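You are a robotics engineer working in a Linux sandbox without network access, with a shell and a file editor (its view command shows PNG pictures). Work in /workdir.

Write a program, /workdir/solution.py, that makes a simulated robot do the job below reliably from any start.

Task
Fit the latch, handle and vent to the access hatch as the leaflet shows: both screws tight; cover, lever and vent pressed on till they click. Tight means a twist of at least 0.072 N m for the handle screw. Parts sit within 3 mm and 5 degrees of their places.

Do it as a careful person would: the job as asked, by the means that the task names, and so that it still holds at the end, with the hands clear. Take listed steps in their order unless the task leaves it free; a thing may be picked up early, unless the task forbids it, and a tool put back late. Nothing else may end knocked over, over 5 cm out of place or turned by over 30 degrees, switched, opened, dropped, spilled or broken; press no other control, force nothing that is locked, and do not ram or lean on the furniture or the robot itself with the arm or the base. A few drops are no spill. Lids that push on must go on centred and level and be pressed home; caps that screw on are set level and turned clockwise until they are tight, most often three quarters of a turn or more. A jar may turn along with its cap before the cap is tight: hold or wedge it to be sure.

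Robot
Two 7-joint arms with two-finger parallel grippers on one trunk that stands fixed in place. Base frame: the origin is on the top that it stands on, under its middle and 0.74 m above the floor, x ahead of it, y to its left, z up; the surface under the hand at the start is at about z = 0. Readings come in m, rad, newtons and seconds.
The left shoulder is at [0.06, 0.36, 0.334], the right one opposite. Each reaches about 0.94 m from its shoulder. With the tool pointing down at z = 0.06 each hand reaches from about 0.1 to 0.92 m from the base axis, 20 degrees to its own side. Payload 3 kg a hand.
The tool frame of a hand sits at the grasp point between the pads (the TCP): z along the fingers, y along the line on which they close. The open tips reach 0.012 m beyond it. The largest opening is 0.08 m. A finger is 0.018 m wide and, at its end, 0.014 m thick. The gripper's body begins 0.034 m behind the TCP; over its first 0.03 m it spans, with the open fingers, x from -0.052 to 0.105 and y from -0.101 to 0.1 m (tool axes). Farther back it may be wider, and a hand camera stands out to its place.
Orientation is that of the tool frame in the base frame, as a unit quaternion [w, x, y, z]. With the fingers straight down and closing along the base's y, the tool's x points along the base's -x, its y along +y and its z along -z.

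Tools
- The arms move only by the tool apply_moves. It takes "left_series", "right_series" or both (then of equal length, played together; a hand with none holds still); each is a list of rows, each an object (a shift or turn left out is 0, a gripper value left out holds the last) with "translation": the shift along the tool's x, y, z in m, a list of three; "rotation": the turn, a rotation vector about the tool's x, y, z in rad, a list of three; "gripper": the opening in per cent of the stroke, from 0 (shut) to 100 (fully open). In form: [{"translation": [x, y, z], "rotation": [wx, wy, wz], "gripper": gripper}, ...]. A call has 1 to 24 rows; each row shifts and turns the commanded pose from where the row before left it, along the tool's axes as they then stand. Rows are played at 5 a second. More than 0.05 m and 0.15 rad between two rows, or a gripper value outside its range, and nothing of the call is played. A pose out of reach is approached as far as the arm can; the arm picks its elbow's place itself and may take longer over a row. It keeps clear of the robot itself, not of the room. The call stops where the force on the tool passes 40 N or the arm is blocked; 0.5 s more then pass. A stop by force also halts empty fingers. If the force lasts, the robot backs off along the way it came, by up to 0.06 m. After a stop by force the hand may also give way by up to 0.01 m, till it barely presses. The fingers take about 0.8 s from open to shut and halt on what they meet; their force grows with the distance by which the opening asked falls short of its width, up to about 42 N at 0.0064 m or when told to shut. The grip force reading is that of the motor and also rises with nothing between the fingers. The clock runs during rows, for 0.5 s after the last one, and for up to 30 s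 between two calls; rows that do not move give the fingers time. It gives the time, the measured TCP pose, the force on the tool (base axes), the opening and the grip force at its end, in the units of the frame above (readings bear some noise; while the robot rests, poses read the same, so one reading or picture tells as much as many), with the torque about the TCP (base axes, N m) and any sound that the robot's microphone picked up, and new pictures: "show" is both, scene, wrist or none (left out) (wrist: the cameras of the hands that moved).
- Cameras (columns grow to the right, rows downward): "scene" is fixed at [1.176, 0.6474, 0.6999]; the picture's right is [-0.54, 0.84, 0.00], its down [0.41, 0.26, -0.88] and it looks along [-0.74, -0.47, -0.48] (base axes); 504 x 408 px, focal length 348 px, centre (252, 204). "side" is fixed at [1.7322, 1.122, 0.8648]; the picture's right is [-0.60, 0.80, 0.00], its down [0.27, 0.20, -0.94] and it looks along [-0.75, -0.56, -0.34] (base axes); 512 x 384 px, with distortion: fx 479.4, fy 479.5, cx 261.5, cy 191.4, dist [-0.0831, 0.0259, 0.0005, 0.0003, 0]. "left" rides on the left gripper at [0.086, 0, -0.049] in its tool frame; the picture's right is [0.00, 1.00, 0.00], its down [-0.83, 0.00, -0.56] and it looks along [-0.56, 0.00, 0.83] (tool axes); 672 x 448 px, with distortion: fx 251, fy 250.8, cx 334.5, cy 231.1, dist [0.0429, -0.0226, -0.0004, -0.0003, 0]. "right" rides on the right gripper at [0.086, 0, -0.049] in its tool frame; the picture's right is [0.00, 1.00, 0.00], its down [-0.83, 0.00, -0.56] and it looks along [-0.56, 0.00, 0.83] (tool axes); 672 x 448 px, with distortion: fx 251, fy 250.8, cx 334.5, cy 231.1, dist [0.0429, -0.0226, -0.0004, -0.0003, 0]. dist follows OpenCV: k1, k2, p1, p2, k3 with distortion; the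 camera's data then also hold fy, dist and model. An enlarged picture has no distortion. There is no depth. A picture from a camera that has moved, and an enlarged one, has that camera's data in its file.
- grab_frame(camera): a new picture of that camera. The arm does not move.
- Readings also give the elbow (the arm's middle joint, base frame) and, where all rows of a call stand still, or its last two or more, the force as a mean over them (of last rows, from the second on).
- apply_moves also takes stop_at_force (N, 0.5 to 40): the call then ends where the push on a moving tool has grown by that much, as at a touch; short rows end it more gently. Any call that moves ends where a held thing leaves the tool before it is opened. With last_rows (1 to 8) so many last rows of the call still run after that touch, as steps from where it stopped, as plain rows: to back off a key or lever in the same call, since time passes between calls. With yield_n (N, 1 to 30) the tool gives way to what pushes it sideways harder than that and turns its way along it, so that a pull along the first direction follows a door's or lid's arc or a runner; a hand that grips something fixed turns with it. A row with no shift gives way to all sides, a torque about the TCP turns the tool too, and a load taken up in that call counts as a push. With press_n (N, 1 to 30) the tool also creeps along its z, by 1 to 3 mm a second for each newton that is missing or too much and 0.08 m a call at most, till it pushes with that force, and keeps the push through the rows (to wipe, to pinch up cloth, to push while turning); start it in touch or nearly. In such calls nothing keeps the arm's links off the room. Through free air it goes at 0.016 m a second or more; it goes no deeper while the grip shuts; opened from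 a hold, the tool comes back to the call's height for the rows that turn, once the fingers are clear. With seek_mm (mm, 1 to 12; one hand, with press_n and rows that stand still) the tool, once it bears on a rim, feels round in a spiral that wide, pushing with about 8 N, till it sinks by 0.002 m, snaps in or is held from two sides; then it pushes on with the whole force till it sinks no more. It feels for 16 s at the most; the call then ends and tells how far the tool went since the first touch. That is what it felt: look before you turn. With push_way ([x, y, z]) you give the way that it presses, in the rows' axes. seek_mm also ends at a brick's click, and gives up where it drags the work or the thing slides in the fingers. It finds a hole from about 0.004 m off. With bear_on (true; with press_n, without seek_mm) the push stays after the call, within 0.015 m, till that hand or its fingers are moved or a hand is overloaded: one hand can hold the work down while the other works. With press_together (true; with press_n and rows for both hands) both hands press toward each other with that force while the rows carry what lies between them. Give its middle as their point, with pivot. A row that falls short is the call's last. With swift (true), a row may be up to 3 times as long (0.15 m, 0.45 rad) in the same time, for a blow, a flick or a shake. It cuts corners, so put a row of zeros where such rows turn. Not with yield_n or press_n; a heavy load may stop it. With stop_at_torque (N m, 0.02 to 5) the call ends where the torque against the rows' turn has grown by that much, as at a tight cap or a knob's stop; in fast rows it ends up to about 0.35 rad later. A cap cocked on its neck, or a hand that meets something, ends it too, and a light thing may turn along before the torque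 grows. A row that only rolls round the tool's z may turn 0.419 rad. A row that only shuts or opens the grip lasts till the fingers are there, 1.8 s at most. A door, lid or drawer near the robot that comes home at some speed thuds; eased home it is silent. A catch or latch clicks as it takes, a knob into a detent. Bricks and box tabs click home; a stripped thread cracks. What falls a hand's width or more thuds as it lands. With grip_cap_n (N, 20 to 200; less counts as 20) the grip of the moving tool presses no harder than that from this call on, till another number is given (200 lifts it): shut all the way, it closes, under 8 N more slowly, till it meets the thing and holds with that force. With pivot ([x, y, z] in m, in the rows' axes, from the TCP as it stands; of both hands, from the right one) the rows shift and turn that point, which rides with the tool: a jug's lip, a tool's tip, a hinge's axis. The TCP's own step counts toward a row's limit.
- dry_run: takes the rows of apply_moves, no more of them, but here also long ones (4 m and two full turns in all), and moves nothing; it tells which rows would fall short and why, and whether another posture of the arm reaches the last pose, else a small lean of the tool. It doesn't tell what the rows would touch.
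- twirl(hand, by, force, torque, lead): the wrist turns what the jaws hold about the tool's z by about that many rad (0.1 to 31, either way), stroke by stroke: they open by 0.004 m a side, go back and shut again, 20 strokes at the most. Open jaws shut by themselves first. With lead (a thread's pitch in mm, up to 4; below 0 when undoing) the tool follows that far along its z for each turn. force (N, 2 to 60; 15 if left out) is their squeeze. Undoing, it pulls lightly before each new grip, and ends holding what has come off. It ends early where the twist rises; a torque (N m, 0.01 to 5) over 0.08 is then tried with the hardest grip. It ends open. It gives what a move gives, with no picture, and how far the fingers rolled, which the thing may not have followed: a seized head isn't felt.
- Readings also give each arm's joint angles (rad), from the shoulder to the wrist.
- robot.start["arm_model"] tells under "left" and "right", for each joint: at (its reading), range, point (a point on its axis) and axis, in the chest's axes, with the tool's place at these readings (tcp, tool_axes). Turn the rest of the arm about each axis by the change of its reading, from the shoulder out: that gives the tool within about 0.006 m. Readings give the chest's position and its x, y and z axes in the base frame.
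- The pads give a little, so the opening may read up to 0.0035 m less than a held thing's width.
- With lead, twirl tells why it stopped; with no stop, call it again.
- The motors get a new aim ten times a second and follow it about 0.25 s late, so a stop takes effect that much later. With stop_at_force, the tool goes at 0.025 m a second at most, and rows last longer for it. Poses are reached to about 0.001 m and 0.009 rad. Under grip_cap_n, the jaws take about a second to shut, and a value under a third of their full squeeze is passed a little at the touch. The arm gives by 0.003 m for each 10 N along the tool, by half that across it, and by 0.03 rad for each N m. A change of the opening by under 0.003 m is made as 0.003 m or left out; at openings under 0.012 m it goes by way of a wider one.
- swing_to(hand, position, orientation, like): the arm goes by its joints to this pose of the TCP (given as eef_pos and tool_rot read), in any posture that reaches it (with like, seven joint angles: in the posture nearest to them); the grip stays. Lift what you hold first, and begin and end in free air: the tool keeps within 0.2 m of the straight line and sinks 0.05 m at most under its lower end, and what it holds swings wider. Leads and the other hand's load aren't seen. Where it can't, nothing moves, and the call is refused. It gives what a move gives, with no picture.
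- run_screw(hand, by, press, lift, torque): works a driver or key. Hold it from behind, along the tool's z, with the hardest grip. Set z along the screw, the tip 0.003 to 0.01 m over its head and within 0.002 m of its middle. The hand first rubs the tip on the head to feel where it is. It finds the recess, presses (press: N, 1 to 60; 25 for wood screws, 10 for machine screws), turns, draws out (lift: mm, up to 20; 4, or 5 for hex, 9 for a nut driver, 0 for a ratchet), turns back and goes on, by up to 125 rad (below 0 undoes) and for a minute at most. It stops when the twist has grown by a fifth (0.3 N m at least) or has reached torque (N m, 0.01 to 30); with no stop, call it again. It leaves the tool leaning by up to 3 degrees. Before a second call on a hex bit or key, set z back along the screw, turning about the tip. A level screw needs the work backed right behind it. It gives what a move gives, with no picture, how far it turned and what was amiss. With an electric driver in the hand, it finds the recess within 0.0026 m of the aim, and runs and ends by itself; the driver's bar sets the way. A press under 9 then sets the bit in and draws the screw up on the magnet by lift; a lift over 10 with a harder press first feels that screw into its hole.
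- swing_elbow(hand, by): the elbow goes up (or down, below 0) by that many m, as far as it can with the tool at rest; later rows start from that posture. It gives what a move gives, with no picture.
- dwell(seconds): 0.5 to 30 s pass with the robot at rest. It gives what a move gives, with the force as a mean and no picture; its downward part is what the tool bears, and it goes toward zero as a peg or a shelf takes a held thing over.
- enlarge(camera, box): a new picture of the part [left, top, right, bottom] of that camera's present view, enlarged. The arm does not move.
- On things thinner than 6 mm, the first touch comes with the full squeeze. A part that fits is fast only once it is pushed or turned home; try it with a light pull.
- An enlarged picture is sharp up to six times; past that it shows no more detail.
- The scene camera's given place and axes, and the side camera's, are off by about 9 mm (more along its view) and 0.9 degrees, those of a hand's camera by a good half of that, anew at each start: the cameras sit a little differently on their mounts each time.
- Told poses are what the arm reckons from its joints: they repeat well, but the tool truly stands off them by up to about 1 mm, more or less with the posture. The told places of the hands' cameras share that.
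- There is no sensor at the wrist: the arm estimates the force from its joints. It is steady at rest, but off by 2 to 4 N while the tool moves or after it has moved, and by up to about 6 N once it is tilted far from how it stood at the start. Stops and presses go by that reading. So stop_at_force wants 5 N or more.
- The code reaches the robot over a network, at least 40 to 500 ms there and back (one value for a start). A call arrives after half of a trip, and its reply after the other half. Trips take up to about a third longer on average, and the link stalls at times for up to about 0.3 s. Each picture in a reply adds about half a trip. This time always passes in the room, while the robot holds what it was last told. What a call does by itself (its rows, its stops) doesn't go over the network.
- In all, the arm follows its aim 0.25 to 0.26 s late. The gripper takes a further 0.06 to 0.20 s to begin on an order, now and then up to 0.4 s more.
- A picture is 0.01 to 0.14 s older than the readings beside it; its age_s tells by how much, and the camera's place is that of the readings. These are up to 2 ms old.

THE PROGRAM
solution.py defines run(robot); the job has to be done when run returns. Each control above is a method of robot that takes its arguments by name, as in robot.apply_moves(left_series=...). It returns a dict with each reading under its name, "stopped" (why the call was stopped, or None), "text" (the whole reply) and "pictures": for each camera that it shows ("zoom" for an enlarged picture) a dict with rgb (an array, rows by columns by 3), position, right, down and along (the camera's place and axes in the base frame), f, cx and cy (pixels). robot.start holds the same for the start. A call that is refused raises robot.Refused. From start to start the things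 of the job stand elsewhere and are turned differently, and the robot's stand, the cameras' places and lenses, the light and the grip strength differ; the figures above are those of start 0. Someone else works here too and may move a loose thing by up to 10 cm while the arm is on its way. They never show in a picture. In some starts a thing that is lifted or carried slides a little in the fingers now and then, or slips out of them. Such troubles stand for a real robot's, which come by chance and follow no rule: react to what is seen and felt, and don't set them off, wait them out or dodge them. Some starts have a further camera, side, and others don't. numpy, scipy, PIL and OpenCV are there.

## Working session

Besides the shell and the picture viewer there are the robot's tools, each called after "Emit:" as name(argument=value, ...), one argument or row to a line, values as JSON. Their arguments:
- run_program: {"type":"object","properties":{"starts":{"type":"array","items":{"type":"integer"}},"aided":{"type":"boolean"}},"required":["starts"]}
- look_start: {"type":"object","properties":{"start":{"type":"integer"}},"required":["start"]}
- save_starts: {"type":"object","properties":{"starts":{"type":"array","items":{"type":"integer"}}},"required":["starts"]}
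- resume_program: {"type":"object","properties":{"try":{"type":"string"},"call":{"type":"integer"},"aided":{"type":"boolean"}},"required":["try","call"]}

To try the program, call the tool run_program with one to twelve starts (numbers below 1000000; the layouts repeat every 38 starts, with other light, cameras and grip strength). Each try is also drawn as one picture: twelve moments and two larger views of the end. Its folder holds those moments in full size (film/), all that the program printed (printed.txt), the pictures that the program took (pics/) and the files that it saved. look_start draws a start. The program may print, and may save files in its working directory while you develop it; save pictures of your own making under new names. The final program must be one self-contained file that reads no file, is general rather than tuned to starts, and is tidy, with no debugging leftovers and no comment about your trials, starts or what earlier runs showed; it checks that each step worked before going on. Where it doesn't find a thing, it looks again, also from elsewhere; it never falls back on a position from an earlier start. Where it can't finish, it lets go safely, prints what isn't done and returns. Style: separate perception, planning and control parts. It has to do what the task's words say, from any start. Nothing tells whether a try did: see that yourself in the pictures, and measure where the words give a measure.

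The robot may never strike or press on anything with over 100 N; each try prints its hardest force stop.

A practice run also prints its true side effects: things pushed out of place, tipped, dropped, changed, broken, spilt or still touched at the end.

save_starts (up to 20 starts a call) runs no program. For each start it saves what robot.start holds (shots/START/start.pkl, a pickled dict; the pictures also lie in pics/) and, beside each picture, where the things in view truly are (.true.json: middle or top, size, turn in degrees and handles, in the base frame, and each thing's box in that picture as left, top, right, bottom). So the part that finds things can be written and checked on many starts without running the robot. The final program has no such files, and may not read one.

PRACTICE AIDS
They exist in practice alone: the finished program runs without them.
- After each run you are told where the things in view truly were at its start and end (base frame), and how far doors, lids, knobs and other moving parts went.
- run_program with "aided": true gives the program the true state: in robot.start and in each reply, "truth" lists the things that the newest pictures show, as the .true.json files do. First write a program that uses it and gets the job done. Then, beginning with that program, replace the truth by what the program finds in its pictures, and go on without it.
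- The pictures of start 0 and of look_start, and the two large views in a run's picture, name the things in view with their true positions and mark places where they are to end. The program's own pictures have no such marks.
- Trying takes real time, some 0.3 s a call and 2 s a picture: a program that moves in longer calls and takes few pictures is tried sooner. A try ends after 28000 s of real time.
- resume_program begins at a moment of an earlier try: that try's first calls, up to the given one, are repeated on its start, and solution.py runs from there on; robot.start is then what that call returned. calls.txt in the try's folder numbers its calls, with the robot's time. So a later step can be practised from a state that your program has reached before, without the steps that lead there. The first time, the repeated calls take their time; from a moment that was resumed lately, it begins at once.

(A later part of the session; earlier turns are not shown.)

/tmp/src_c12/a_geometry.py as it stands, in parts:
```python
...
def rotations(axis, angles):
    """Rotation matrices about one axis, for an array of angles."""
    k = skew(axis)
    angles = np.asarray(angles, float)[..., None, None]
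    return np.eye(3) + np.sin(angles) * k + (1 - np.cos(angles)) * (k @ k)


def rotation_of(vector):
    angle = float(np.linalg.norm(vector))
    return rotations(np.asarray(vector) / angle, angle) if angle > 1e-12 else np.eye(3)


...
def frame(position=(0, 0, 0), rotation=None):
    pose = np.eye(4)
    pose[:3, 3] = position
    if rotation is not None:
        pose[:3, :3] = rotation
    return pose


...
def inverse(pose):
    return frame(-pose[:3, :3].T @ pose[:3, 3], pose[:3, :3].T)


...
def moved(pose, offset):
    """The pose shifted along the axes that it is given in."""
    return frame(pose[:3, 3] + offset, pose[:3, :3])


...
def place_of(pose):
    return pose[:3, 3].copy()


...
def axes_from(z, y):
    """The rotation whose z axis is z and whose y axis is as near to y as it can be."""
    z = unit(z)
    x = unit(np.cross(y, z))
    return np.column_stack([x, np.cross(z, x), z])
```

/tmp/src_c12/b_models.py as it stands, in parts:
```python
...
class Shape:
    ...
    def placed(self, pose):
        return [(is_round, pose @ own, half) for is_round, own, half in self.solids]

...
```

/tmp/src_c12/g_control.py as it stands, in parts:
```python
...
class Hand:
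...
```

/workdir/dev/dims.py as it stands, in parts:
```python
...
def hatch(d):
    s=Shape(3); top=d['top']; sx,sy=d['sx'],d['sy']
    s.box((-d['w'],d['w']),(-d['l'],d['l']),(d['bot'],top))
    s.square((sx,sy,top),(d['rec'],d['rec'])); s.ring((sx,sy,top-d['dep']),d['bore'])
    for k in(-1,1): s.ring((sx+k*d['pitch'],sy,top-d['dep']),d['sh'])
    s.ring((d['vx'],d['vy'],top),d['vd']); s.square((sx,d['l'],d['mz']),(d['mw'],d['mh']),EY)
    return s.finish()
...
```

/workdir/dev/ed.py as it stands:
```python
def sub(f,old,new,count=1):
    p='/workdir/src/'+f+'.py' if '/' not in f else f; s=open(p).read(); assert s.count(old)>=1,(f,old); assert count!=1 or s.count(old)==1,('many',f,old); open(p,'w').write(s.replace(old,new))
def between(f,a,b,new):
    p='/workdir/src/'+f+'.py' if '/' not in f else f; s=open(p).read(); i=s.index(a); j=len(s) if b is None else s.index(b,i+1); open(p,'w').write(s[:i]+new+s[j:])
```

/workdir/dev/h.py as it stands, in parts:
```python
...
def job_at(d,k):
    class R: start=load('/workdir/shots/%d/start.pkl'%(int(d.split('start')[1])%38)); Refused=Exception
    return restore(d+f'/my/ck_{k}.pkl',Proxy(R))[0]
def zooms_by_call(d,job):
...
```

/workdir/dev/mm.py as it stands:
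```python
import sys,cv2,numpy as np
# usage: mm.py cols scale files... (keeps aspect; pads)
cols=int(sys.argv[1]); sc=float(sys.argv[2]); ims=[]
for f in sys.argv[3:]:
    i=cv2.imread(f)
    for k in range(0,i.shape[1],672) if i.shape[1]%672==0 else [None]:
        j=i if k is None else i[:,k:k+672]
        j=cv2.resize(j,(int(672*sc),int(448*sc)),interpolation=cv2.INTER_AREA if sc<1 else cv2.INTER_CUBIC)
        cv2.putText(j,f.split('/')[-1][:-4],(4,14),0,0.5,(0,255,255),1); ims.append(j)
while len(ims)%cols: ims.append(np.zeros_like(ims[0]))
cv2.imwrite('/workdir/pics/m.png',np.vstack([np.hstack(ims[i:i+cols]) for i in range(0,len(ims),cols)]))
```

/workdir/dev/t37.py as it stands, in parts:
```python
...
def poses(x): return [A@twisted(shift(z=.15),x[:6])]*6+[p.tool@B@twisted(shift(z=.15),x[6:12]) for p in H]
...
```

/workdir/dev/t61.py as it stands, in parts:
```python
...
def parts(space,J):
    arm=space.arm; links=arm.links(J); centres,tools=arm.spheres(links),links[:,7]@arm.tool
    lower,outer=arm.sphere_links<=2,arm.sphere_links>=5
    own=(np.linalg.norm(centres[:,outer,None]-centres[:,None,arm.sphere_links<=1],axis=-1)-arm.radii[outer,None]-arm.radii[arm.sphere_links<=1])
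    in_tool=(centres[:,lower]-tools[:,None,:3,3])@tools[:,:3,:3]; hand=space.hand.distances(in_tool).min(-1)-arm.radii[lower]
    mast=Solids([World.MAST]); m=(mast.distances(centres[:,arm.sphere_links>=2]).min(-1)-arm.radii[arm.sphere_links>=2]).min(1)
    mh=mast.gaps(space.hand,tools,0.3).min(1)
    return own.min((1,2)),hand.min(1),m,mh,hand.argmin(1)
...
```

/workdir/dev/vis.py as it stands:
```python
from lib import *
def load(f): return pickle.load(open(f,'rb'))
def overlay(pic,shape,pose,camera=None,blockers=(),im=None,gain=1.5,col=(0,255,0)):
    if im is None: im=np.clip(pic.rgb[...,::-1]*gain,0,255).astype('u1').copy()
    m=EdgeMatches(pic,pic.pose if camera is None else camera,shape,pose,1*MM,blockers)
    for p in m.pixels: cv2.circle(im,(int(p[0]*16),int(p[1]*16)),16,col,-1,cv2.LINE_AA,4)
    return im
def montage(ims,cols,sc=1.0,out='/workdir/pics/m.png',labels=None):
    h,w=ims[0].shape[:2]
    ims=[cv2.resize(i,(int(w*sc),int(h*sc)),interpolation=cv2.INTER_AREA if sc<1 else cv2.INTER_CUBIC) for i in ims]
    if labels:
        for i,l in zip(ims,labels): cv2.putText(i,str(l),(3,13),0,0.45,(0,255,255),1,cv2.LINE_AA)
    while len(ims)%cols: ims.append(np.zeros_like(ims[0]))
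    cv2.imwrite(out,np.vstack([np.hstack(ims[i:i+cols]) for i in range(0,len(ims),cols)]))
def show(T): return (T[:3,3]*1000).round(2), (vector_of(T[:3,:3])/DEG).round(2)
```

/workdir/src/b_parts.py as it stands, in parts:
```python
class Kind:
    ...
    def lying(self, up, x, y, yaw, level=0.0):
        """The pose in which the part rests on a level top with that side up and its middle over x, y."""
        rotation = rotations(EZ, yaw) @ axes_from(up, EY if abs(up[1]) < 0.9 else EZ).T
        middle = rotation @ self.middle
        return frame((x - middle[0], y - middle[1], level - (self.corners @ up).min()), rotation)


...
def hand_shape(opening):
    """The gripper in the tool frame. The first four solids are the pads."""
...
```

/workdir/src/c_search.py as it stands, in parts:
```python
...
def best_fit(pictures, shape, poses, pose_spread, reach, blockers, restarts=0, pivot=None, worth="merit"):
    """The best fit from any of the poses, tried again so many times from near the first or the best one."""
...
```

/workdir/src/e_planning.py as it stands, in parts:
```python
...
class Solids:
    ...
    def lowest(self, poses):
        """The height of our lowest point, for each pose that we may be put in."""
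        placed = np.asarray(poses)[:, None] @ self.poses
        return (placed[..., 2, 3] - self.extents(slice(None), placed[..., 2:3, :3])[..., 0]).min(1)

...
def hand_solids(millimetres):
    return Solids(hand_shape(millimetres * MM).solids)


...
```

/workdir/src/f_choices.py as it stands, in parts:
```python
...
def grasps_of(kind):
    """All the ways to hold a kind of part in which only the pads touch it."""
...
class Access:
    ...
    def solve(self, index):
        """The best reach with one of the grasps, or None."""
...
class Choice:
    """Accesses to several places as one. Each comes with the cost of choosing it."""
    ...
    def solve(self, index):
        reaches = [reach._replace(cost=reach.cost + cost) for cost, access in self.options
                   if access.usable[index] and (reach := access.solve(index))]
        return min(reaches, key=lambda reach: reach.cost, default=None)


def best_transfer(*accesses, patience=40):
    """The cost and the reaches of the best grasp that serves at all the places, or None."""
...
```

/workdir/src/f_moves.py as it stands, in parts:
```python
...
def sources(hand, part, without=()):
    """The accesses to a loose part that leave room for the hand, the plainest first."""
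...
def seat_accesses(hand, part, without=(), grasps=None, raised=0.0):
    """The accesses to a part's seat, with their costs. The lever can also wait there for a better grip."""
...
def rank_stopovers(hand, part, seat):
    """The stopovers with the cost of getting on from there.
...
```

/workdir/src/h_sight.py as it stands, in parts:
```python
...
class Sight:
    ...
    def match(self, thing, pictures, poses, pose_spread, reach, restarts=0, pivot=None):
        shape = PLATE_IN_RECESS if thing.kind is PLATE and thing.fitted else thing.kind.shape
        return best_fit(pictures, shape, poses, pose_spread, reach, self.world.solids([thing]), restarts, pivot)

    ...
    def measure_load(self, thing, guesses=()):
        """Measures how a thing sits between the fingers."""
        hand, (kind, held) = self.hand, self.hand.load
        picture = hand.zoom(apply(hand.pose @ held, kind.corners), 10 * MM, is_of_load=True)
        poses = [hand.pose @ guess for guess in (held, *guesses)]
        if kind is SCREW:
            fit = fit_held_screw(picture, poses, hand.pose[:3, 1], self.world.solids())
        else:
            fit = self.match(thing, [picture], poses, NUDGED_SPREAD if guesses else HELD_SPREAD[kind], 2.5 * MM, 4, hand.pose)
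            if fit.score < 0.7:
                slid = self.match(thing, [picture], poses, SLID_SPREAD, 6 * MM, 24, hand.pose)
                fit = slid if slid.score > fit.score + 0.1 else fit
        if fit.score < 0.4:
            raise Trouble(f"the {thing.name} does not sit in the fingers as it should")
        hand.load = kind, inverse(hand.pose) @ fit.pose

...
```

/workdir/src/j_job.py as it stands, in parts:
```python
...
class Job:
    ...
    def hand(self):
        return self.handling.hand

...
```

```bash
cd /workdir/dev; cat mm.py | tail -3; ls -la /workdir/pics/m.png
```

```text
        cv2.putText(j,f.split('/')[-1][:-4],(4,14),0,0.5,(0,255,255),1); ims.append(j)
while len(ims)%cols: ims.append(np.zeros_like(ims[0]))
cv2.imwrite('/workdir/pics/m.png',np.vstack([np.hstack(ims[i:i+cols]) for i in range(0,len(ims),cols)]))
-rw-r--r-- 1 agent agent 794862 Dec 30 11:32 /workdir/pics/m.png
```

View /workdir/pics/m.png

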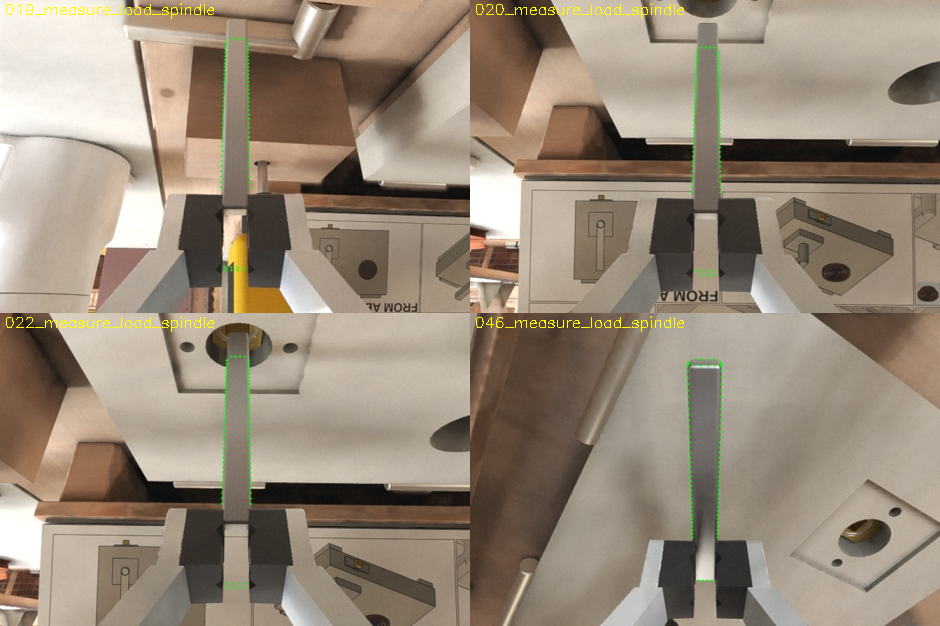

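```bash
cd /workdir/dev; cat > t70.py <<'E'
from h import *
d='/workdir/runs/034_start130'; job=job_at(d,2); Z=zooms_by_call(d,job); w=job.world
for c in (119,121,124,131):
    p=Z[c]; tool=p.told@inverse(Hand.TOLD_MOUNT)
    p.in_the_way=hand_shape(.007).placed(tool)[:9]
    # vertical spindle, tcp at z=29.8
    R=axes_from(EZ,tool[:3,1]); R=R if abs(R[:,1]@tool[:3,1])>.9 else R@rotations(EZ,np.pi/2)
    pose=frame(place_of(tool)-EZ*.0298,R)
    bl=[]
    t0=time.time(); f=best_fit([p],SPINDLE.shape,[pose],HELD_SPREAD[SPINDLE],2.5*MM,bl,4,tool)
    t1=time.time(); g=best_fit([p],SPINDLE.shape,[pose],SLID_SPREAD,6*MM,bl,24,tool)
    t2=time.time(); k=best_fit([p],SPINDLE.shape,[moved(f.pose,-EZ*x*MM) for x in range(3,20,3)],HELD_SPREAD[SPINDLE]*(1,1,2,1,2,1),2.5*MM,bl,2,tool)
    t3=time.time()
    print(c,*['%.2f %s %.1fs'%(x.score,np.round((place_of(x.pose)-place_of(pose))/MM,1),t) for x,t in ((f,t1-t0),(g,t2-t1),(k,t3-t2))])
E
python3 t70.py; grep -h measure_load ../runs/03[34]*/log.txt | awk '{k=$5; s=substr($6,2); if(s=="")next; n[k]++; a[k]=a[k]" "s} END{for(k in n) print k,n[k]}' | head -20;  for k in latch spindle cassette plate cover lever vent driver; do echo -n "$k: "; grep -h "measure_load $k" ../runs/03[34]*/log.txt | awk '{print substr($6,2,3)}' | sort | uniq -c | tr '\n' ' ' | tr -s ' '; echo; done
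```

```text
119 0.86 [-0.1 -0.3 -0.9] 0.1s 0.86 [-0.1 -0.5 -2.4] 0.2s 0.91 [ -0.8  -1.5 -14.4] 0.1s
121 0.75 [-0.8 -0.6 -0.2] 0.0s 0.81 [-0.7 -0.6  5.8] 0.2s 0.82 [ -1.2  -1.1 -14.4] 0.1s
124 0.77 [-0.4 -0.1  0.1] 0.1s 0.78 [-0.5 -0.2 -1.5] 0.3s 0.87 [ -0.6  -0.3 -12.6] 0.0s
131 0.80 [-0.6 -0.2 -0.3] 0.0s 0.80 [-0.7 -0.3 -0.4] 0.2s 0.87 [ -0.5  -0.  -13. ] 0.1s
spindle 96
driver 62
latch 41
cassette 30
plate 34
lever 103
vent 52
cover 28
screw 250
latch:  34 0.8 7 0.9 
spindle:  12 0.7 11 0.8 73 0.9 
cassette:  4 0.7 12 0.8 14 0.9 
plate:  1 0.2 1 0.6 16 0.8 16 0.9 
cover:  2 0.6 2 0.7 22 0.8 2 0.9 
lever:  1 0.5 12 0.6 66 0.7 20 0.8 4 0.9 
vent:  1 0.3 1 0.4 1 0.5 4 0.7 45 0.8 
driver:  10 0.7 42 0.8 10 0.9 
```

```bash
cd /workdir/dev; cat > e1.py <<'E'
from ed import *
sub('h_sight','''            if fit.score < 0.7:
                slid = self.match(thing, [picture], poses, SLID_SPREAD, 6 * MM, 24, hand.pose)
''','''            sunk = self.match(thing, [picture], [moved(fit.pose, -EZ * depth * MM) for depth in range(3, 20, 3)],
                              HELD_SPREAD[kind] * (1, 1, 2, 1, 2, 1), 2.5 * MM, 2, hand.pose)
            fit = sunk if sunk.score > fit.score + 0.035 else fit
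            if fit.score < 0.7:
                slid = self.match(thing, [picture], poses, SLID_SPREAD, 6 * MM, 24, hand.pose)
''')
E
python3 e1.py; cat t25.py; cat lib.py; cat o1 o2 | tail -n +5 | cut -c1-300
```

```text
from data import *
# kinematic rehearsal of the whole job
def bx(w,p): return (apply(inverse(w.bench),p)*1000).round()[:2].astype(int).tolist()
lean=lambda r:'%.0f'%(np.arccos(min(1,-r.tool[2,2]))/DEG)
class Sim:
    def __init__(s,n): s.w,s.L,s.T=full_world(n); s.log=[]; s.w.is_surveyed=True
    def fix(s):
        for p in s.w.parts[4:6]: p.pose=resting_like(s.w,SCREW,p.pose)[0]
    def take(s,part,r):
        s.L.load=(part.kind,r.held); s.L.opening=part.kind and grasps_of(part.kind).widths[r.grasp]-.001; part.pose=None
    def leave(s,part,r): part.pose=r.tool@r.held; s.L.load=None; s.L.opening=.08
    def park(s,part,keep_out,depth):
        places=list(parking_places(s.w,part,keep_out)); r=plan_fetch(s.L,part,lambda:places)
        if not r: s.log.append(f'[no park {part.name} {len(places)}]'); return False
        s.take(part,r); r=plan_putting(s.L,part,places)[0]; s.leave(part,r); s.log.append(f'park {part.name} {bx(s.w,part.middle)}'); return True
    def move_hatch(s,wishes):
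        for path,way,keep in itertools.islice(plan_hatch_move(s.L,wishes),6):
            if all(s.park(p,keep,1) for p in way):
                d=inverse(s.w.bench)@path[-1]; d0=inverse(s.w.bench)@path[0]; s.log.append(f'HATCH {((d-d0)[:2,3]*1000).round()} {wrap(yaw_of(d)-yaw_of(d0))/DEG:.0f}'); s.w.move_hatch(path[-1]); return True
        s.log.append('[no hatch move]'); return False
    def make_way(s,part,seat):
        w=s.w; s.log.append('way:'+part.name); loose=[p for p in w.loose() if p is not part]
        if not best_transfer(seat): accesses,things=[seat_accesses(s.L,part,loose)[0][1]],loose
        else: accesses,things=sources(s.L,part,[w.hatch,*w.riders(),*loose]),[w.hatch,*loose]
        sw=[swept_by(r,part.kind) for r in some_reaches(accesses)]; bl=[blockers_of(x,things) for x in sw]
        for x,b in sorted(zip(sw,bl),key=lambda o:len(o[1])+2*(w.hatch in o[1]))[:3]:
            if w.hatch in b and len(b)==1: return s.move_hatch([x for x,b in zip(sw,bl) if b==[w.hatch]])
            if b and all(s.park(p,x,1) for p in b if p is not w.hatch): return True
        s.log.append(f'[no way {len(sw)}]'); return False
    def swap(s):
        set_hand(s.L,plan_rest(s.L)); s.L=s.L.other; s.log.append('**SWAP '+s.L.side)
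    def run(s):
        main=s.L; s.dp=s.w.driver.pose
        for part in s.w.parts:
            if s.L is not main: s.swap()
            if part.kind is COVER: s.w.driver.pose=s.dp
            for cramps in range(4):
                if cramps==2: s.swap(); s.w.driver.pose=s.dp
                if cramps%2: s.w.driver.pose=None; s.log.append('**LIFT')
                if s.one(part): break
            else: return False
    def one(s,part):
            w,L=s.w,s.L
            for attempt in range(7):
                if not leaves_seats_free(w,w.hatch.pose[None]).all() and not s.move_hatch([]): return False
                seat=Choice(seat_accesses(L,part)); places=functools.cache(lambda:rank_stopovers(L,part,seat)); r=best_transfer(seat) and plan_fetch(L,part,places,seat)
                if not r:
                    if not s.make_way(part,seat): s.log.append('FAIL '+part.name); return False
                    continue
                s.take(part,r); r2=plan_delivery(L,part); r2=r2 and (0,r2)
                if r2 and (difference(r2[1].tool@r2[1].held,seated_like(w,part,r2[1].tool@r2[1].held))[1]>.7 or part.kind is LEVER and not holds_neck(inverse(r2[1].held))):
                    s.leave(part,r2[1]); s.log.append(f'<{lean(r)}/{lean(r2[1])}>'); continue
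                if r2:
                    s.leave(part,r2[1]); part.pose=w.hatch.pose@part.seat.home; part.fitted=True
                    if part.kind in(SCREW,LEVER) or int(lean(r))>20 or r.cost>4: s.log.append(f'{part.name[:3]}:{lean(r)}/{lean(r2[1])}'+(' c%.0f'%r.cost if r.cost>4 else ''))
                    if part.kind is SCREW: part.pose=release_pose(w,part)
                    if part.name=='second screw':
                        for p in w.parts[4:6]: p.pose=w.hatch.pose@p.seat.home
                        d=w.driver; tr=best_transfer(Access(L,DRIVER,s.dp,20*MM,[d],-0.08*EZ,wanted=grasps_of(DRIVER).poses[:,2,2]<-0.999))
                        if not tr: s.log.append('FAIL driver')
                    if part.kind in Job.PRESSED:
                        hh,op=Job.PRESSED[part.kind]; top=part.pose@shift(z=hh+.012); sp=L.space(op,[part]); T=[frame(place_of(top),downward(yaw_of(top)+y)) for y in np.arange(12)*30*DEG]
                        o=cheapest(sp,L.joints,[(0,[moved(t,EZ*.05),t]) for t,g in zip(T,sp.hand_gaps([moved(t,EZ*.003) for t in T])) if g>.5*MM],3)
                        if len(o)<3: s.log.append(f'PRESS {part.name} {len(o)}')
                    return True
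                r2=plan_putting(L,part,places())
                if not r2: s.log.append('FAIL stop '+part.name); return False
                s.leave(part,r2[0]); s.log.append(f'({part.name[:3]}:{lean(r)}/{lean(r2[0])})')
            s.log.append('FAIL loop '+part.name); return False
def save(n,S): pickle.dump([(t.pose,t.fitted) for t in S.w.things],open(f'/tmp/state{n}.pkl','wb'))
def state(n):
    S=Sim(n)
    for t,(p,f) in zip(S.w.things,pickle.load(open(f'/tmp/state{n}.pkl','rb'))): t.pose,t.fitted=p,f
    return S.w,S.L,S.T
if __name__=='__main__':
  for n in [int(a) for a in sys.argv[1:]]:
    t0=time.time(); S=Sim(n); S.fix(); r=S.run(); print(n,*S.log,'%.0fs'%(time.time()-t0),flush=True)
    if r is False: save(n,S)
import glob as _g
for _f in sorted(_g.glob('/workdir/src/*.py')):
    exec(compile(open(_f).read(),_f,'exec'))
import pickle,json,time,os,sys
np.set_printoptions(precision=4, suppress=True, linewidth=170)
18 spi:22/22 c6 (fir:16/16) fir:46/37 (sec:8/8) sec:46/37 (lev:13/22) <45/45> lev:0/0 30s
22 spi:23/23 c6 way:first screw [no way 2] FAIL first screw **LIFT (fir:16/16) fir:46/38 (sec:7/7) sec:46/38 way:lever [no way 0] FAIL lever **LIFT (lev:7/7) <38/52> lev:7/7 42s
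15 park latch [520, 45] HATCH [-30.  90.] 30 spi:22/22 c5 ros:44/45 (fir:22/22) fir:46/37 way:second screw [no way 17] FAIL second screw **LIFT way:second screw [no way 17] FAIL second screw **SWAP right (sec:7/7) sec:46/37 c6 **SWAP left (lev:1/0) <45/45> lev:0/0 66s
10 spi:22/23 c6 (fir:0/0) fir:46/38 (sec:44/44) sec:46/38 (lev:16/8) <45/45> lev:0/0 30s
13 spi:15/15 c5 way:first screw HATCH [30. -0.] 0 (fir:22/22) fir:46/37 (sec:31/31) sec:46/37 <28/60> lev:0/0 25s
16 (lat:7/8) spi:23/22 (fir:8/8) fir:46/37 (sec:8/8) sec:46/37 (lev:31/30) <30/60> lev:7/7 40s
```

```bash
cd /workdir/dev; cat o1 | cut -c1-300; cat data.py | head -40; cat t40.py t41.py
```

```text
21 spi:45/45 c11 (fir:1/1) fir:46/38 (sec:1/1) sec:46/38 (lev:15/15) <45/45> lev:0/0 40s
3 park latch [520, 15] HATCH [ 45. 120.] 15 spi:45/45 c11 way:first screw HATCH [  0. -30.] 0 (fir:1/1) fir:46/38 way:second screw [no way 1] FAIL second screw **LIFT (sec:14/14) sec:46/38 (lev:37/52) <30/60> lev:0/0 56s
20 park latch [520, 75] park first screw [535, 225] HATCH [ 0. 90.] 0 spi:23/22 c6 ros:31/30 (fir:0/0) fir:46/38 (sec:0/0) sec:46/38 way:lever [no way 17] FAIL lever **LIFT (lev:25/23) <45/45> lev:0/0 33s
31 spi:22/23 c5 (fir:1/1) fir:46/38 (sec:2/2) sec:46/38 way:lever [no way 0] FAIL lever **LIFT (lev:7/8) <30/60> lev:0/0 33s
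18 spi:22/22 c6 (fir:16/16) fir:46/37 (sec:8/8) sec:46/37 (lev:13/22) <45/45> lev:0/0 30s
from lay import *
def dirs():
    out={}
    for f in sorted(glob.glob('/workdir/runs/*/data.pkl')):
        d=os.path.dirname(f); out[int(d.split('start')[1])%38]=d
    return out
KEYS='hatch driver latch spindle cassette plate screw0 screw1 cover lever vent'.split()
def load_data(d,mount=True):
    D=load(d+'/data.pkl'); z=sorted(glob.glob(d+'/pics/*_zoom.json')); D['m']=m=D['mount'].copy() if mount else np.eye(4)
    rd=lambda f:dict(json.load(open(f)),rgb=cv2.imread(f[:-4]+'png')[...,::-1])
    P=D['P']=collections.defaultdict(list)
    for (tag,n,side,tool,op),f in zip([p for p in D['pics'] if p[0]!='wide'],z):
        p=Picture(rd(f),m); p.tool=tool; p.in_the_way=hand_shape(op).placed(tool)[:9]; P[tag].append(p)
    for side in('left','right'):
        f=sorted(glob.glob(d+f'/pics/*_{side}.json'))[-1]; P['wide'].append(Picture(rd(f)))
    D['by']={t['name']:t for t in D['truth']}
    return D
def cal_data(s):
    d=dirs()[s]; D=load_data(d,False); c=load(d+'/cal.pkl'); D['m'][:]=c['mount']; D['dir']=d
    w=D['w']=World(); w.bench=c['bench']; w.things=[Thing('hatch',HATCH,c['hatch']),Thing('driver',DRIVER,w.bench@DRIVER_IN_HOLDER)]
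    return D
def set_hand(h,P):
    q=h.space().best_posture(h.joints,P)[0]; x,y,z,ww=Rotation.from_matrix(P[:3,:3]).as_quat(); k=h.side
    h.read({k+'_tool_rot':[ww,x,y,z],k+'_eef_pos':P[:3,3],k+'_joint angles':q,k+'_finger_gap':.08,k+'_wrist_force':[0,0,0]})
def full_world(s,side=None):
    d=dirs()[s]; c=load(d+'/cal.pkl'); F=load(d+'/found.pkl')
    class R: start=load(f'/workdir/shots/{s}/start.pkl')
    w=World(); H={k:Hand(R,k,w) for k in('left','right')}; w.bench=c['bench']
    T=dict(zip(KEYS,w.things)); T['hatch'].pose=c['hatch']; T['driver'].pose=w.bench@DRIVER_IN_HOLDER; T['spindle'].pose=w.bench@SPINDLE_IN_HOLDER
    for n,p in F.items(): T[n].pose=p
    main=side or('left' if abs(yaw_of(w.bench))<.3 else 'right'); o=H['right' if main=='left' else 'left']
    set_hand(o,plan_rest(o)); H[main].other=o; o.other=H[main]; return w,H[main],T
from data import *
# why does an access fail?
def why(A,L,limit=400):
    c=collections.Counter(); ex={}
    rows=np.argsort(A.costs)[:limit]
    for row in rows:
        if A.costs[row]==np.inf: break
        tool=A.tools[row]; e=Space(L.world,L.arm,A.openings[row],None,A.without)
        J=L.arm.postures(tool)
        if not len(J): c['noik']+=1; continue
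        J2=J[L.arm.slack(J)>0.1]
        if not len(J2): c['slack']+=1; continue
        g=e.arm_gaps(J2)
        if g.max()<0: c['armgap']+=1; ex['armgap']=max(ex.get('armgap',-9),g.max()); continue
        r=A.reach(row)
        if r: c['ok']+=1; continue
        held=inverse(A.kind.symmetries[A.copy[row]]@A.grasps.poses[A.grasp[row]])
        out=A.way_out(e,tool); over=out and A.way_over(Space(L.world,L.arm,A.grasps.widths[A.grasp[row]],(A.kind,held),A.without),tool)
        if not out: c['noout']+=1
        elif not over: c['noover']+=1
        else:
            k='chain'+''.join('1' if len(e.postures(*ps)[0]) else '0' for ps in([out[-1]],[over[-1]],[*out[::-1],tool],[tool,*over])); c[k]+=1
    return dict(c),ex
if __name__=='__main__':
  for n in (21,6,8):
    w,L,T=full_world(n); w.is_surveyed=True
    print(n,L.side,'bench',show(w.bench))
    if n==21:
        sp=T['spindle']
        for A in itertools.islice(sources(L,sp),2): print(' src',why(A,L))
        print(' seat',why(seat_accesses(L,sp)[0][1],L,150))
    else:
        d=w.driver; A=Access(L,DRIVER,d.pose,20*MM,[d],-0.08*EZ,wanted=grasps_of(DRIVER).poses[:,2,2]<-0.999); print(len(A.costs),A.costs,why(A,L))
from t40 import *
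def detail(space,J):
    arm=space.arm; links=arm.links(J); centres,tools=arm.spheres(links),links[:,7]@arm.tool
    moving,lower,outer=arm.sphere_links>=2,arm.sphere_links<=2,arm.sphere_links>=5
    D=space.obstacles.distances(centres[:,moving])-arm.radii[moving,None]
    own=(np.linalg.norm(centres[:,outer,None]-centres[:,None,arm.sphere_links<=1],axis=-1)-arm.radii[outer,None]-arm.radii[arm.sphere_links<=1])
    in_tool=(centres[:,lower]-tools[:,None,:3,3])@tools[:,:3,:3]; hand=space.hand.distances(in_tool).min(-1)-arm.radii[lower]
    g=space.arm_gaps(J); i=np.argmax(g); s,o=np.unravel_index(np.argmin(D[i]),D[i].shape)
    return 'gap %.0f room %.0f (sphere %d obst %d at %s) own %.0f hand %.0f'%(g[i]/MM,D[i].min()/MM,s,o,(space.obstacles.poses[o,:3,3]*1000).round(),own[i].min()/MM,hand[i].min()/MM), J[i].round(2)
if __name__=='__main__':
  for n in (21,3):
    w,L,T=full_world(n); w.is_surveyed=True
    print(n,'bench',show(w.bench),'shoulder',L.arm.shoulder.round(3),'spindle',show(T['spindle'].pose))
    sp=T['spindle']; e=L.space(0.016,[sp]); top=place_of(sp.pose)+EZ*.027
    for lean in (0,15,30):
      for yaw in range(0,360,45):
        t=frame(top,downward(yaw*DEG+yaw_of(w.bench),lean*DEG)); J=L.arm.postures(t); J=J[L.arm.slack(J)>0.1]
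        print(lean,yaw,'handgap %.0f'%(e.hand_gaps([t])[0]/MM),len(J),*(detail(e,J) if len(J) else ()))
```

```bash
cd /workdir/dev; cat > t71.py <<'E'
from t40 import *
from h import job_at
d='/workdir/runs/034_start130'; job=job_at(d,2); w=job.world; L=vars(job)['hand']; w.mishaps=[]
sp=w.parts[1]; print(L.side, show(w.hatch.pose), L.arm.shoulder)
sp.pose=w.hatch.pose@frame(np.array([44.6,50.4,59.9])*MM,rotation_of(np.array([-23.1,-87.4,-23.8])*DEG)); print(sp.pose.round(2))
seat=Choice(seat_accesses(L,sp)); G=grasps_of(SPINDLE)
t0=time.time(); stops=rank_stopovers(L,sp,seat); print(time.time()-t0,len(stops))
for c,p in stops[:8]: print('%.1f'%c,show(inverse(w.hatch.pose)@p))
for src in itertools.islice(sources(L,sp),2):
    pri=G.costs+src.priors+seat.priors; print('common',(pri<np.inf).sum(), best_transfer(src,seat))
    for i in np.argsort(pri)[:14]:
        if pri[i]<np.inf: print(i,'%.1f'%pri[i],(G.points[i]/MM).round(),(place_of(G.poses[i])/MM).round(),G.poses[i,:3,2].round(2),G.poses[i,:3,0].round(2),bool(src.solve(i)),bool(seat.solve(i)))
E
python3 t71.py
```

```text
right (array([ 525.35, -503.92,   -0.  ]), array([ -0.  ,  -0.  , -45.01])) [ 0.0601 -0.3601  0.334 ]
[[-0.    0.97 -0.26  0.59]
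 [-0.01  0.26  0.97 -0.5 ]
 [ 1.    0.01  0.01  0.06]
 [ 0.    0.    0.    1.  ]]
7.164766073226929 64
5.3 (array([45. , 50. , 59.4]), array([110.4 , -29.58, 110.4 ]))
5.3 (array([45. , 50. , 59.4]), array([-23.51, -87.75, -23.51]))
5.3 (array([65. , 52. , 59.4]), array([-90.73, -52.38, -90.73]))
5.3 (array([65. , 52. , 59.4]), array([ 46.72, -80.93,  46.72]))
5.4 (array([45. , 50. , 59.4]), array([ 23.51, -87.75,  23.51]))
5.4 (array([45. , 50. , 59.4]), array([-110.4 ,  -29.58, -110.4 ]))
5.4 (array([65. , 52. , 59.4]), array([110.4 , -29.58, 110.4 ]))
5.4 (array([65. , 52. , 59.4]), array([-23.51, -87.75, -23.51]))
common 14 (np.float64(5.13268426120532), Reach(cost=np.float64(2.6981161208997797), grasp=np.int64(355), held=array([[ 0.7071, -0.    , -0.7071,  0.0146],
       [-0.    , -1.    ,  0.    ,  0.    ],
       [-0.7071,  0.    , -0.7071,  0.0275],
       [ 0.    ,  0.    ,  0.    ,  1.    ]]), opening=np.float64(0.016), tool=array([[ 0.1811, -0.9657,  0.1861,  0.5848],
       [-0.6894, -0.2596, -0.6763, -0.4712],
       [ 0.7014, -0.0058, -0.7127,  0.0693],
       [ 0.    ,  0.    ,  0.    ,  1.    ]]), out=[array([[ 0.1811, -0.9657,  0.1861,  0.5848],
       [-0.6894, -0.2596, -0.6763, -0.4712],
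       [ 0.7014, -0.0058, -0.7127,  0.0993],
       [ 0.    ,  0.    ,  0.    ,  1.    ]])], over=[array([[ 0.1811, -0.9657,  0.1861,  0.5848],
       [-0.6894, -0.2596, -0.6763, -0.4712],
       [ 0.7014, -0.0058, -0.7127,  0.0993],
       [ 0.    ,  0.    ,  0.    ,  1.    ]]), array([[ 0.1811, -0.9657,  0.1861,  0.5848],
       [-0.6894, -0.2596, -0.6763, -0.4712],
       [ 0.7014, -0.0058, -0.7127,  0.0993],
       [ 0.    ,  0.    ,  0.    ,  1.    ]])], is_nudged=False), Reach(cost=np.float64(1.7784865076524785), grasp=np.int64(355), held=array([[ 0.    ,  0.7071, -0.7071,  0.0146],
       [ 1.    , -0.    ,  0.    ,  0.    ],
       [-0.    , -0.7071, -0.7071,  0.0275],
       [ 0.    ,  0.    ,  0.    ,  1.    ]]), opening=np.float64(0.013000000000000001), tool=array([[ 0.5001,  0.707 , -0.5001,  0.5148],
       [ 0.4999, -0.7072, -0.4999, -0.4268],
       [-0.7071,  0.    , -0.7071,  0.0838],
       [ 0.    ,  0.    ,  0.    ,  1.    ]]), out=[array([[ 0.5001,  0.707 , -0.5001,  0.5148],
       [ 0.4999, -0.7072, -0.4999, -0.4268],
       [-0.7071,  0.    , -0.7071,  0.1238],
       [ 0.    ,  0.    ,  0.    ,  1.    ]])], over=[array([[ 0.5001,  0.707 , -0.5001,  0.5148],
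       [ 0.4999, -0.7072, -0.4999, -0.4268],
       [-0.7071,  0.    , -0.7071,  0.1258],
       [ 0.    ,  0.    ,  0.    ,  1.    ]]), array([[ 0.5001,  0.707 , -0.5001,  0.5148],
       [ 0.4999, -0.7072, -0.4999, -0.4268],
       [-0.7071,  0.    , -0.7071,  0.1458],
       [ 0.    ,  0.    ,  0.    ,  1.    ]])], is_nudged=False))
487 3.5 [ 0.  0. 27.] [ 9.  0. 30.] [-0.71  0.   -0.71] [ 0.71  0.   -0.71] True True
355 3.5 [ 0.  0. 27.] [-9.  0. 30.] [ 0.71  0.   -0.71] [-0.71  0.   -0.71] True True
498 3.6 [ 0.  0. 27.] [ 9.  0. 29.] [-0.79  0.   -0.61] [ 0.61  0.   -0.79] True True
344 3.6 [ 0.  0. 27.] [-9.  0. 29.] [ 0.79  0.   -0.61] [-0.61  0.   -0.79] True True
770 3.6 [ 0.  0. 27.] [-9.  0. 30.] [ 0.71  0.   -0.71] [0.71 0.   0.71] True True
76 3.6 [ 0.  0. 27.] [ 9.  0. 30.] [-0.71  0.   -0.71] [-0.71  0.    0.71] True True
759 3.7 [ 0.  0. 27.] [-9.  0. 29.] [ 0.79  0.   -0.61] [0.61 0.   0.79] True True
87 3.7 [ 0.  0. 27.] [ 9.  0. 29.] [-0.79  0.   -0.61] [-0.61  0.    0.79] True True
781 3.8 [ 0.  0. 27.] [-9.  0. 31.] [ 0.61  0.   -0.79] [0.79 0.   0.61] True True
65 3.8 [ 0.  0. 27.] [ 9.  0. 31.] [-0.61  0.   -0.79] [-0.79  0.    0.61] True True
98 3.8 [ 0.  0. 27.] [10.  0. 27.] [-0.87  0.   -0.5 ] [-0.5   0.    0.87] True True
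509 3.8 [ 0.  0. 27.] [10.  0. 27.] [-0.87  0.   -0.5 ] [ 0.5   0.   -0.87] True True
748 3.8 [ 0.  0. 27.] [-10.   0.  27.] [ 0.87  0.   -0.5 ] [0.5  0.   0.87] True True
333 3.8 [ 0.  0. 27.] [-10.   0.  27.] [ 0.87  0.   -0.5 ] [-0.5   0.   -0.87] True True
common 14 (np.float64(5.130349749626016), Reach(cost=np.float64(2.695781609320476), grasp=np.int64(355), held=array([[ 0.7071, -0.    , -0.7071,  0.0146],
       [-0.    , -1.    ,  0.    ,  0.    ],
       [-0.7071,  0.    , -0.7071,  0.0275],
       [ 0.    ,  0.    ,  0.    ,  1.    ]]), opening=np.float64(0.012), tool=array([[ 0.1811, -0.9657,  0.1861,  0.5848],
       [-0.6894, -0.2596, -0.6763, -0.4712],
       [ 0.7014, -0.0058, -0.7127,  0.0693],
       [ 0.    ,  0.    ,  0.    ,  1.    ]]), out=[array([[ 0.1811, -0.9657,  0.1861,  0.5848],
       [-0.6894, -0.2596, -0.6763, -0.4712],
       [ 0.7014, -0.0058, -0.7127,  0.0993],
       [ 0.    ,  0.    ,  0.    ,  1.    ]])], over=[array([[ 0.1811, -0.9657,  0.1861,  0.5848],
       [-0.6894, -0.2596, -0.6763, -0.4712],
       [ 0.7014, -0.0058, -0.7127,  0.0993],
       [ 0.    ,  0.    ,  0.    ,  1.    ]]), array([[ 0.1811, -0.9657,  0.1861,  0.5848],
       [-0.6894, -0.2596, -0.6763, -0.4712],
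       [ 0.7014, -0.0058, -0.7127,  0.0993],
       [ 0.    ,  0.    ,  0.    ,  1.    ]])], is_nudged=False), Reach(cost=np.float64(1.7784865076524785), grasp=np.int64(355), held=array([[ 0.    ,  0.7071, -0.7071,  0.0146],
       [ 1.    , -0.    ,  0.    ,  0.    ],
       [-0.    , -0.7071, -0.7071,  0.0275],
       [ 0.    ,  0.    ,  0.    ,  1.    ]]), opening=np.float64(0.013000000000000001), tool=array([[ 0.5001,  0.707 , -0.5001,  0.5148],
       [ 0.4999, -0.7072, -0.4999, -0.4268],
       [-0.7071,  0.    , -0.7071,  0.0838],
       [ 0.    ,  0.    ,  0.    ,  1.    ]]), out=[array([[ 0.5001,  0.707 , -0.5001,  0.5148],
       [ 0.4999, -0.7072, -0.4999, -0.4268],
       [-0.7071,  0.    , -0.7071,  0.1238],
       [ 0.    ,  0.    ,  0.    ,  1.    ]])], over=[array([[ 0.5001,  0.707 , -0.5001,  0.5148],
       [ 0.4999, -0.7072, -0.4999, -0.4268],
       [-0.7071,  0.    , -0.7071,  0.1258],
       [ 0.    ,  0.    ,  0.    ,  1.    ]]), array([[ 0.5001,  0.707 , -0.5001,  0.5148],
       [ 0.4999, -0.7072, -0.4999, -0.4268],
       [-0.7071,  0.    , -0.7071,  0.1458],
       [ 0.    ,  0.    ,  0.    ,  1.    ]])], is_nudged=False))
355 3.5 [ 0.  0. 27.] [-9.  0. 30.] [ 0.71  0.   -0.71] [-0.71  0.   -0.71] True True
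487 3.5 [ 0.  0. 27.] [ 9.  0. 30.] [-0.71  0.   -0.71] [ 0.71  0.   -0.71] True True
498 3.6 [ 0.  0. 27.] [ 9.  0. 29.] [-0.79  0.   -0.61] [ 0.61  0.   -0.79] True True
344 3.6 [ 0.  0. 27.] [-9.  0. 29.] [ 0.79  0.   -0.61] [-0.61  0.   -0.79] True True
770 3.6 [ 0.  0. 27.] [-9.  0. 30.] [ 0.71  0.   -0.71] [0.71 0.   0.71] True True
76 3.6 [ 0.  0. 27.] [ 9.  0. 30.] [-0.71  0.   -0.71] [-0.71  0.    0.71] True True
759 3.7 [ 0.  0. 27.] [-9.  0. 29.] [ 0.79  0.   -0.61] [0.61 0.   0.79] True True
87 3.7 [ 0.  0. 27.] [ 9.  0. 29.] [-0.79  0.   -0.61] [-0.61  0.    0.79] True True
781 3.8 [ 0.  0. 27.] [-9.  0. 31.] [ 0.61  0.   -0.79] [0.79 0.   0.61] True True
65 3.8 [ 0.  0. 27.] [ 9.  0. 31.] [-0.61  0.   -0.79] [-0.79  0.    0.61] True True
98 3.8 [ 0.  0. 27.] [10.  0. 27.] [-0.87  0.   -0.5 ] [-0.5   0.    0.87] True True
509 3.8 [ 0.  0. 27.] [10.  0. 27.] [-0.87  0.   -0.5 ] [ 0.5   0.   -0.87] True True
748 3.8 [ 0.  0. 27.] [-10.   0.  27.] [ 0.87  0.   -0.5 ] [0.5  0.   0.87] True True
333 3.8 [ 0.  0. 27.] [-10.   0.  27.] [ 0.87  0.   -0.5 ] [-0.5   0.   -0.87] True True
```

```bash
cd /workdir/dev; sed -i 's/, best_transfer(src,seat))/, bool(best_transfer(src,seat)))/; s/\[:14\]/[:3]/; s/stops\[:8\]/stops[:2]/' t71.py; mkdir -p /tmp/old; cp *.py /tmp/old/; cd /tmp/old; sed -i 's#/workdir/src/#/tmp/src_c12/#' lib.py; python3 t71.py; sed -n 79,92p /workdir/runs/034_start130/log.txt | cut -c1-220; sed -n 140,175p /workdir/runs/034_start130/log.txt | cut -c1-160 | grep -v measure_load
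```

```text
right (array([ 525.35, -503.92,   -0.  ]), array([ -0.  ,  -0.  , -45.01])) [ 0.0601 -0.3601  0.334 ]
[[-0.    0.97 -0.26  0.59]
 [-0.01  0.26  0.97 -0.5 ]
 [ 1.    0.01  0.01  0.06]
 [ 0.    0.    0.    1.  ]]
7.188869953155518 64
5.3 (array([45. , 50. , 59.4]), array([110.4 , -29.58, 110.4 ]))
5.3 (array([45. , 50. , 59.4]), array([-23.51, -87.75, -23.51]))
common 14 True
487 3.5 [ 0.  0. 27.] [ 9.  0. 30.] [-0.71  0.   -0.71] [ 0.71  0.   -0.71] True True
355 3.5 [ 0.  0. 27.] [-9.  0. 30.] [ 0.71  0.   -0.71] [-0.71  0.   -0.71] True True
498 3.6 [ 0.  0. 27.] [ 9.  0. 29.] [-0.79  0.   -0.61] [ 0.61  0.   -0.79] True True
common 14 True
355 3.5 [ 0.  0. 27.] [-9.  0. 30.] [ 0.71  0.   -0.71] [-0.71  0.   -0.71] True True
487 3.5 [ 0.  0. 27.] [ 9.  0. 30.] [-0.71  0.   -0.71] [ 0.71  0.   -0.71] True True
498 3.6 [ 0.  0. 27.] [ 9.  0. 29.] [-0.79  0.   -0.61] [ 0.61  0.   -0.79] True True
Trouble while trying to fit the spindle: the spindle does not go into its seat.
  #199 t318 42 locate_hatch hatch s0.89 sh0.98 d [-0.3 -0.4 0.0][-0.0 0.0 0.0]
  #202 t324 REPLY row 8 (right hand): touch as was asked; the commanded pose n  z 131.8 F [0.7 0.5 0.9]
  #204 t327 REPLY row 3 (right hand): touch as was asked; the commanded pose n  z 132.1 F [0.8 0.4 1.1]
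  #204 t327 LETGO spindle lean 0 F [0.8 0.4 1.1] at [-40.2 -41.8 101.7][18.1 -9.5 -58.8]
  #211 t337 43 confirm spindle s0.37 sh1.00 d [-3.7 -2.0 0.2][1.1 3.4 12.6]
  #221 t353 44 confirm spindle s0.86 sh1.00 d [-0.4 -0.4 -0.1][-0.1 -0.0 0.2]
  #221 t353 TAKE spindle lean 7 open 16  tcp [9.9 -0.0 -28.3]
  #223 t364 45 glance spindle s0.85 sh1.00 d [0.1 -0.2 0.1][0.0 0.0 -0.1]
  #228 t371 46 measure_load spindle s0.96 sh0.82 d [-0.4 -0.2 0.3][0.2 1.0 0.1]
  #228 t371 gap 6.8
  #230 t374 47 measure_load spindle s0.96 sh0.82 d [0.1 0.1 -0.1][-0.1 0.3 -0.1]
  #232 t377 LETGO spindle lean 7 F [-0.7 -0.5 1.7] at [44.6 50.4 59.9][-23.1 -87.4 -23.8]
  #239 t387 48 confirm spindle s0.83 sh1.00 d [0.3 -0.1 -0.2][0.0 -0.3 0.0]
  #358 t617 LETGO spindle lean 0 F [-0.6 1.0 1.2] at [45.0 49.8 60.4][-0.0 -90.6 0.1]
  #365 t626 76 confirm spindle s0.84 sh1.00 d [0.3 0.4 -0.2][-0.3 0.1 0.1]
  #365 t626 TAKE spindle lean 0 open 16  tcp [9.7 -0.0 -0.0]
  #367 t637 77 glance spindle s0.79 sh0.95 d [-0.3 0.3 -0.9][0.0 0.0 -0.0]
  #372 t645 gap 7.2
  #376 t650 LETGO spindle lean 0 F [-0.7 0.6 1.4] at [45.2 50.8 59.8][-23.2 -87.5 -23.8]
Trouble while trying to fit the spindle: the spindle could not be got into the right grip.
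  #383 t661 80 locate_hatch hatch s0.86 sh1.00 d [0.3 0.4 0.0][0.0 -0.0 0.0]
  #387 t668 81 confirm spindle s0.77 sh1.00 d [-0.2 -0.4 -0.2][0.1 -0.2 0.1]
  #387 t668 TAKE spindle lean 0 open 16  tcp [9.7 -0.0 -0.0]
  #389 t677 82 glance spindle s0.86 sh1.00 d [-0.3 0.9 -0.6][-0.0 -0.0 0.1]
  #393 t684 REPLY row 5 (right hand): the held thing left the tool; the comman  z 97.9 F [-1.2 0.5 0.7]
Trouble while trying to fit the spindle: the spindle slipped out of the fingers.
  #398 t692 83 locate_hatch hatch s0.86 sh1.00 d [0.2 -0.1 0.0][0.0 -0.0 -0.0]
  #422 t731 84 review spindle s0.42 sh1.00 d [0.7 -0.6 -0.1][0.0 -0.1 0.1]
  #422 t731 85 review cassette s0.76 sh1.00 d [0.2 -0.5 0.1][0.1 0.0 -0.1]
  #422 t731 86 review plate s0.81 sh1.00 d [0.1 -0.3 0.2][-0.0 -0.0 -0.0]
  #422 t731 87 review screw s0.70 sh1.00 d [-0.1 0.5 0.0][0.0 -0.0 1.9]
  #422 t731 88 review screw s0.68 sh1.00 d [0.2 -0.5 0.1][-0.0 0.0 -0.9]
  #422 t731 89 review cover s0.73 sh1.00 d [0.4 -0.5 0.1][-0.1 -0.3 0.1]
  #422 t731 90 review lever s0.75 sh1.00 d [0.2 -0.1 -0.1][-0.1 -0.0 -0.0]
  #422 t731 91 review vent s0.89 sh1.00 d [0.5 -0.4 0.0][-0.0 -0.0 -0.0]
  #426 t739 92 confirm spindle s0.44 sh1.00 d [1.0 0.4 -0.0][-0.0 0.1 0.1]
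  #426 t739 93 confirm spindle s0.79 sh1.00 d [-4.9 -2.2 -0.0][-0.1 0.1 0.3]
  #426 t739 TAKE spindle lean 0 open 16  tcp [11.0 0.0 0.0]
  #428 t751 94 glance spindle s0.87 sh0.95 d [0.1 0.5 -0.2][0.0 0.0 0.1]
  #433 t758 gap 6.8
  #437 t764 LETGO spindle lean 0 F [-1.0 1.3 1.2] at [45.5 50.0 60.2][-0.4 -90.5 -0.1]
  #444 t773 97 confirm spindle s0.84 sh1.00 d [0.3 0.2 -0.1][-0.3 0.2 0.7]
  #444 t773 TAKE spindle lean 0 open 16  tcp [9.7 -0.0 -0.0]
  #446 t785 98 glance spindle s0.75 sh1.00 d [-0.5 -0.1 -0.2][0.0 0.0 0.2]
```

```bash
cd /workdir/dev; cat > t72.py <<'E'
from t40 import *
from h import job_at
d='/workdir/runs/034_start130'; job=job_at(d,2); w=job.world; L=vars(job)['hand']; w.mishaps=[]
sp=w.parts[1]; G=grasps_of(SPINDLE)
for z in (59.4,59.1,58.9,58.7,58.4):
    sp.pose=w.hatch.pose@frame(np.array([44.6,50.4,z])*MM,rotation_of(np.array([-23.51,-87.75,-23.51])*DEG))
    seat=Choice(seat_accesses(L,sp)); src=next(sources(L,sp)); pri=G.costs+src.priors+seat.priors
    print(z,(pri<np.inf).sum(), src.usable.sum())
# lowest point of hand under the part's underside for each grasp
for kind in (SPINDLE,SCREW,LEVER,CASSETTE,LATCH,PLATE,COVER,VENT):
  G=grasps_of(kind)
  for up in kind.ups[:2]:
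    P=kind.lying(up,0,0,0); T=np.concatenate([P@s@G.poses for s in kind.symmetries[::max(1,len(kind.symmetries)//24)]])
    ln=np.arccos(-T[:,2,2].clip(-1,1))/DEG; ro=np.abs(T[:,2,1])<.1; lo=hand_solids(16).lowest(T)/MM
    print(kind.name,up.round(1),*['%d:%.1f'%(a,lo[ro&(abs(ln-a)<4)].max()) for a in (0,15,30,37.5,45,52.5,60) if (ro&(abs(ln-a)<4)).any()])
E
python3 t72.py
```

```text
59.4 12 176
59.1 0 72
58.9 0 56
58.7 0 48
58.4 0 36
spindle [1. 0. 0.] 0:2.9 15:1.4 30:0.0 37:0.1 45:0.3 52:-3.3 60:-12.4
screw [1.  0.  0.1] 0:2.6 15:1.3 30:1.3 37:1.4 45:1.5 52:-1.0 60:-10.2
screw [1. 0. 0.] 0:2.5 15:1.0 30:0.6 37:0.7 45:0.9 52:-2.7 60:-11.8
lever [0. 1. 0.] 0:13.0 15:11.3 30:9.6 37:8.7 45:7.9 52:3.3 60:-6.3
lever [-0. -1. -0.] 0:13.0 15:11.3 30:9.6 37:8.7 45:7.9 52:3.3 60:-6.3
cassette [0. 0. 1.] 0:5.3 15:3.7 30:2.2 37:1.5 45:0.9 52:-3.5 60:-13.4
cassette [1. 0. 0.] 0:12.5 15:10.9 30:9.4 37:8.7 45:8.1 52:3.7 60:-6.1
latch [0. 0. 1.] 0:13.7 15:12.0 30:10.1 37:9.1 45:8.1 52:3.4 60:-6.9
latch [-0. -0. -1.] 0:13.7 15:12.0 30:10.1 37:9.1 45:8.1 52:3.4 60:-6.9
plate [0. 0. 1.] 0:6.4 15:4.8 30:3.2 37:2.4 45:1.7 52:-2.8 60:-12.7
plate [-0. -0. -1.] 0:6.4 15:4.8 30:3.2 37:2.4 45:1.7 52:-2.8 60:-12.7
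cover [0. 0. 1.] 0:10.9 15:9.2 30:7.4 37:6.5 45:5.6 52:1.0 60:-9.2
cover [-0. -0. -1.] 0:10.9 15:9.2 30:7.4 37:6.5 45:5.6 52:1.0 60:-9.2
vent [0. 0. 1.] 0:16.8 15:15.2 30:13.7 37:13.0 45:12.4 52:8.0 60:-1.8
vent [-0. -0. -1.] 0:4.9 15:3.3 30:1.8 37:1.1 45:0.5 52:-3.9 60:-13.7
```

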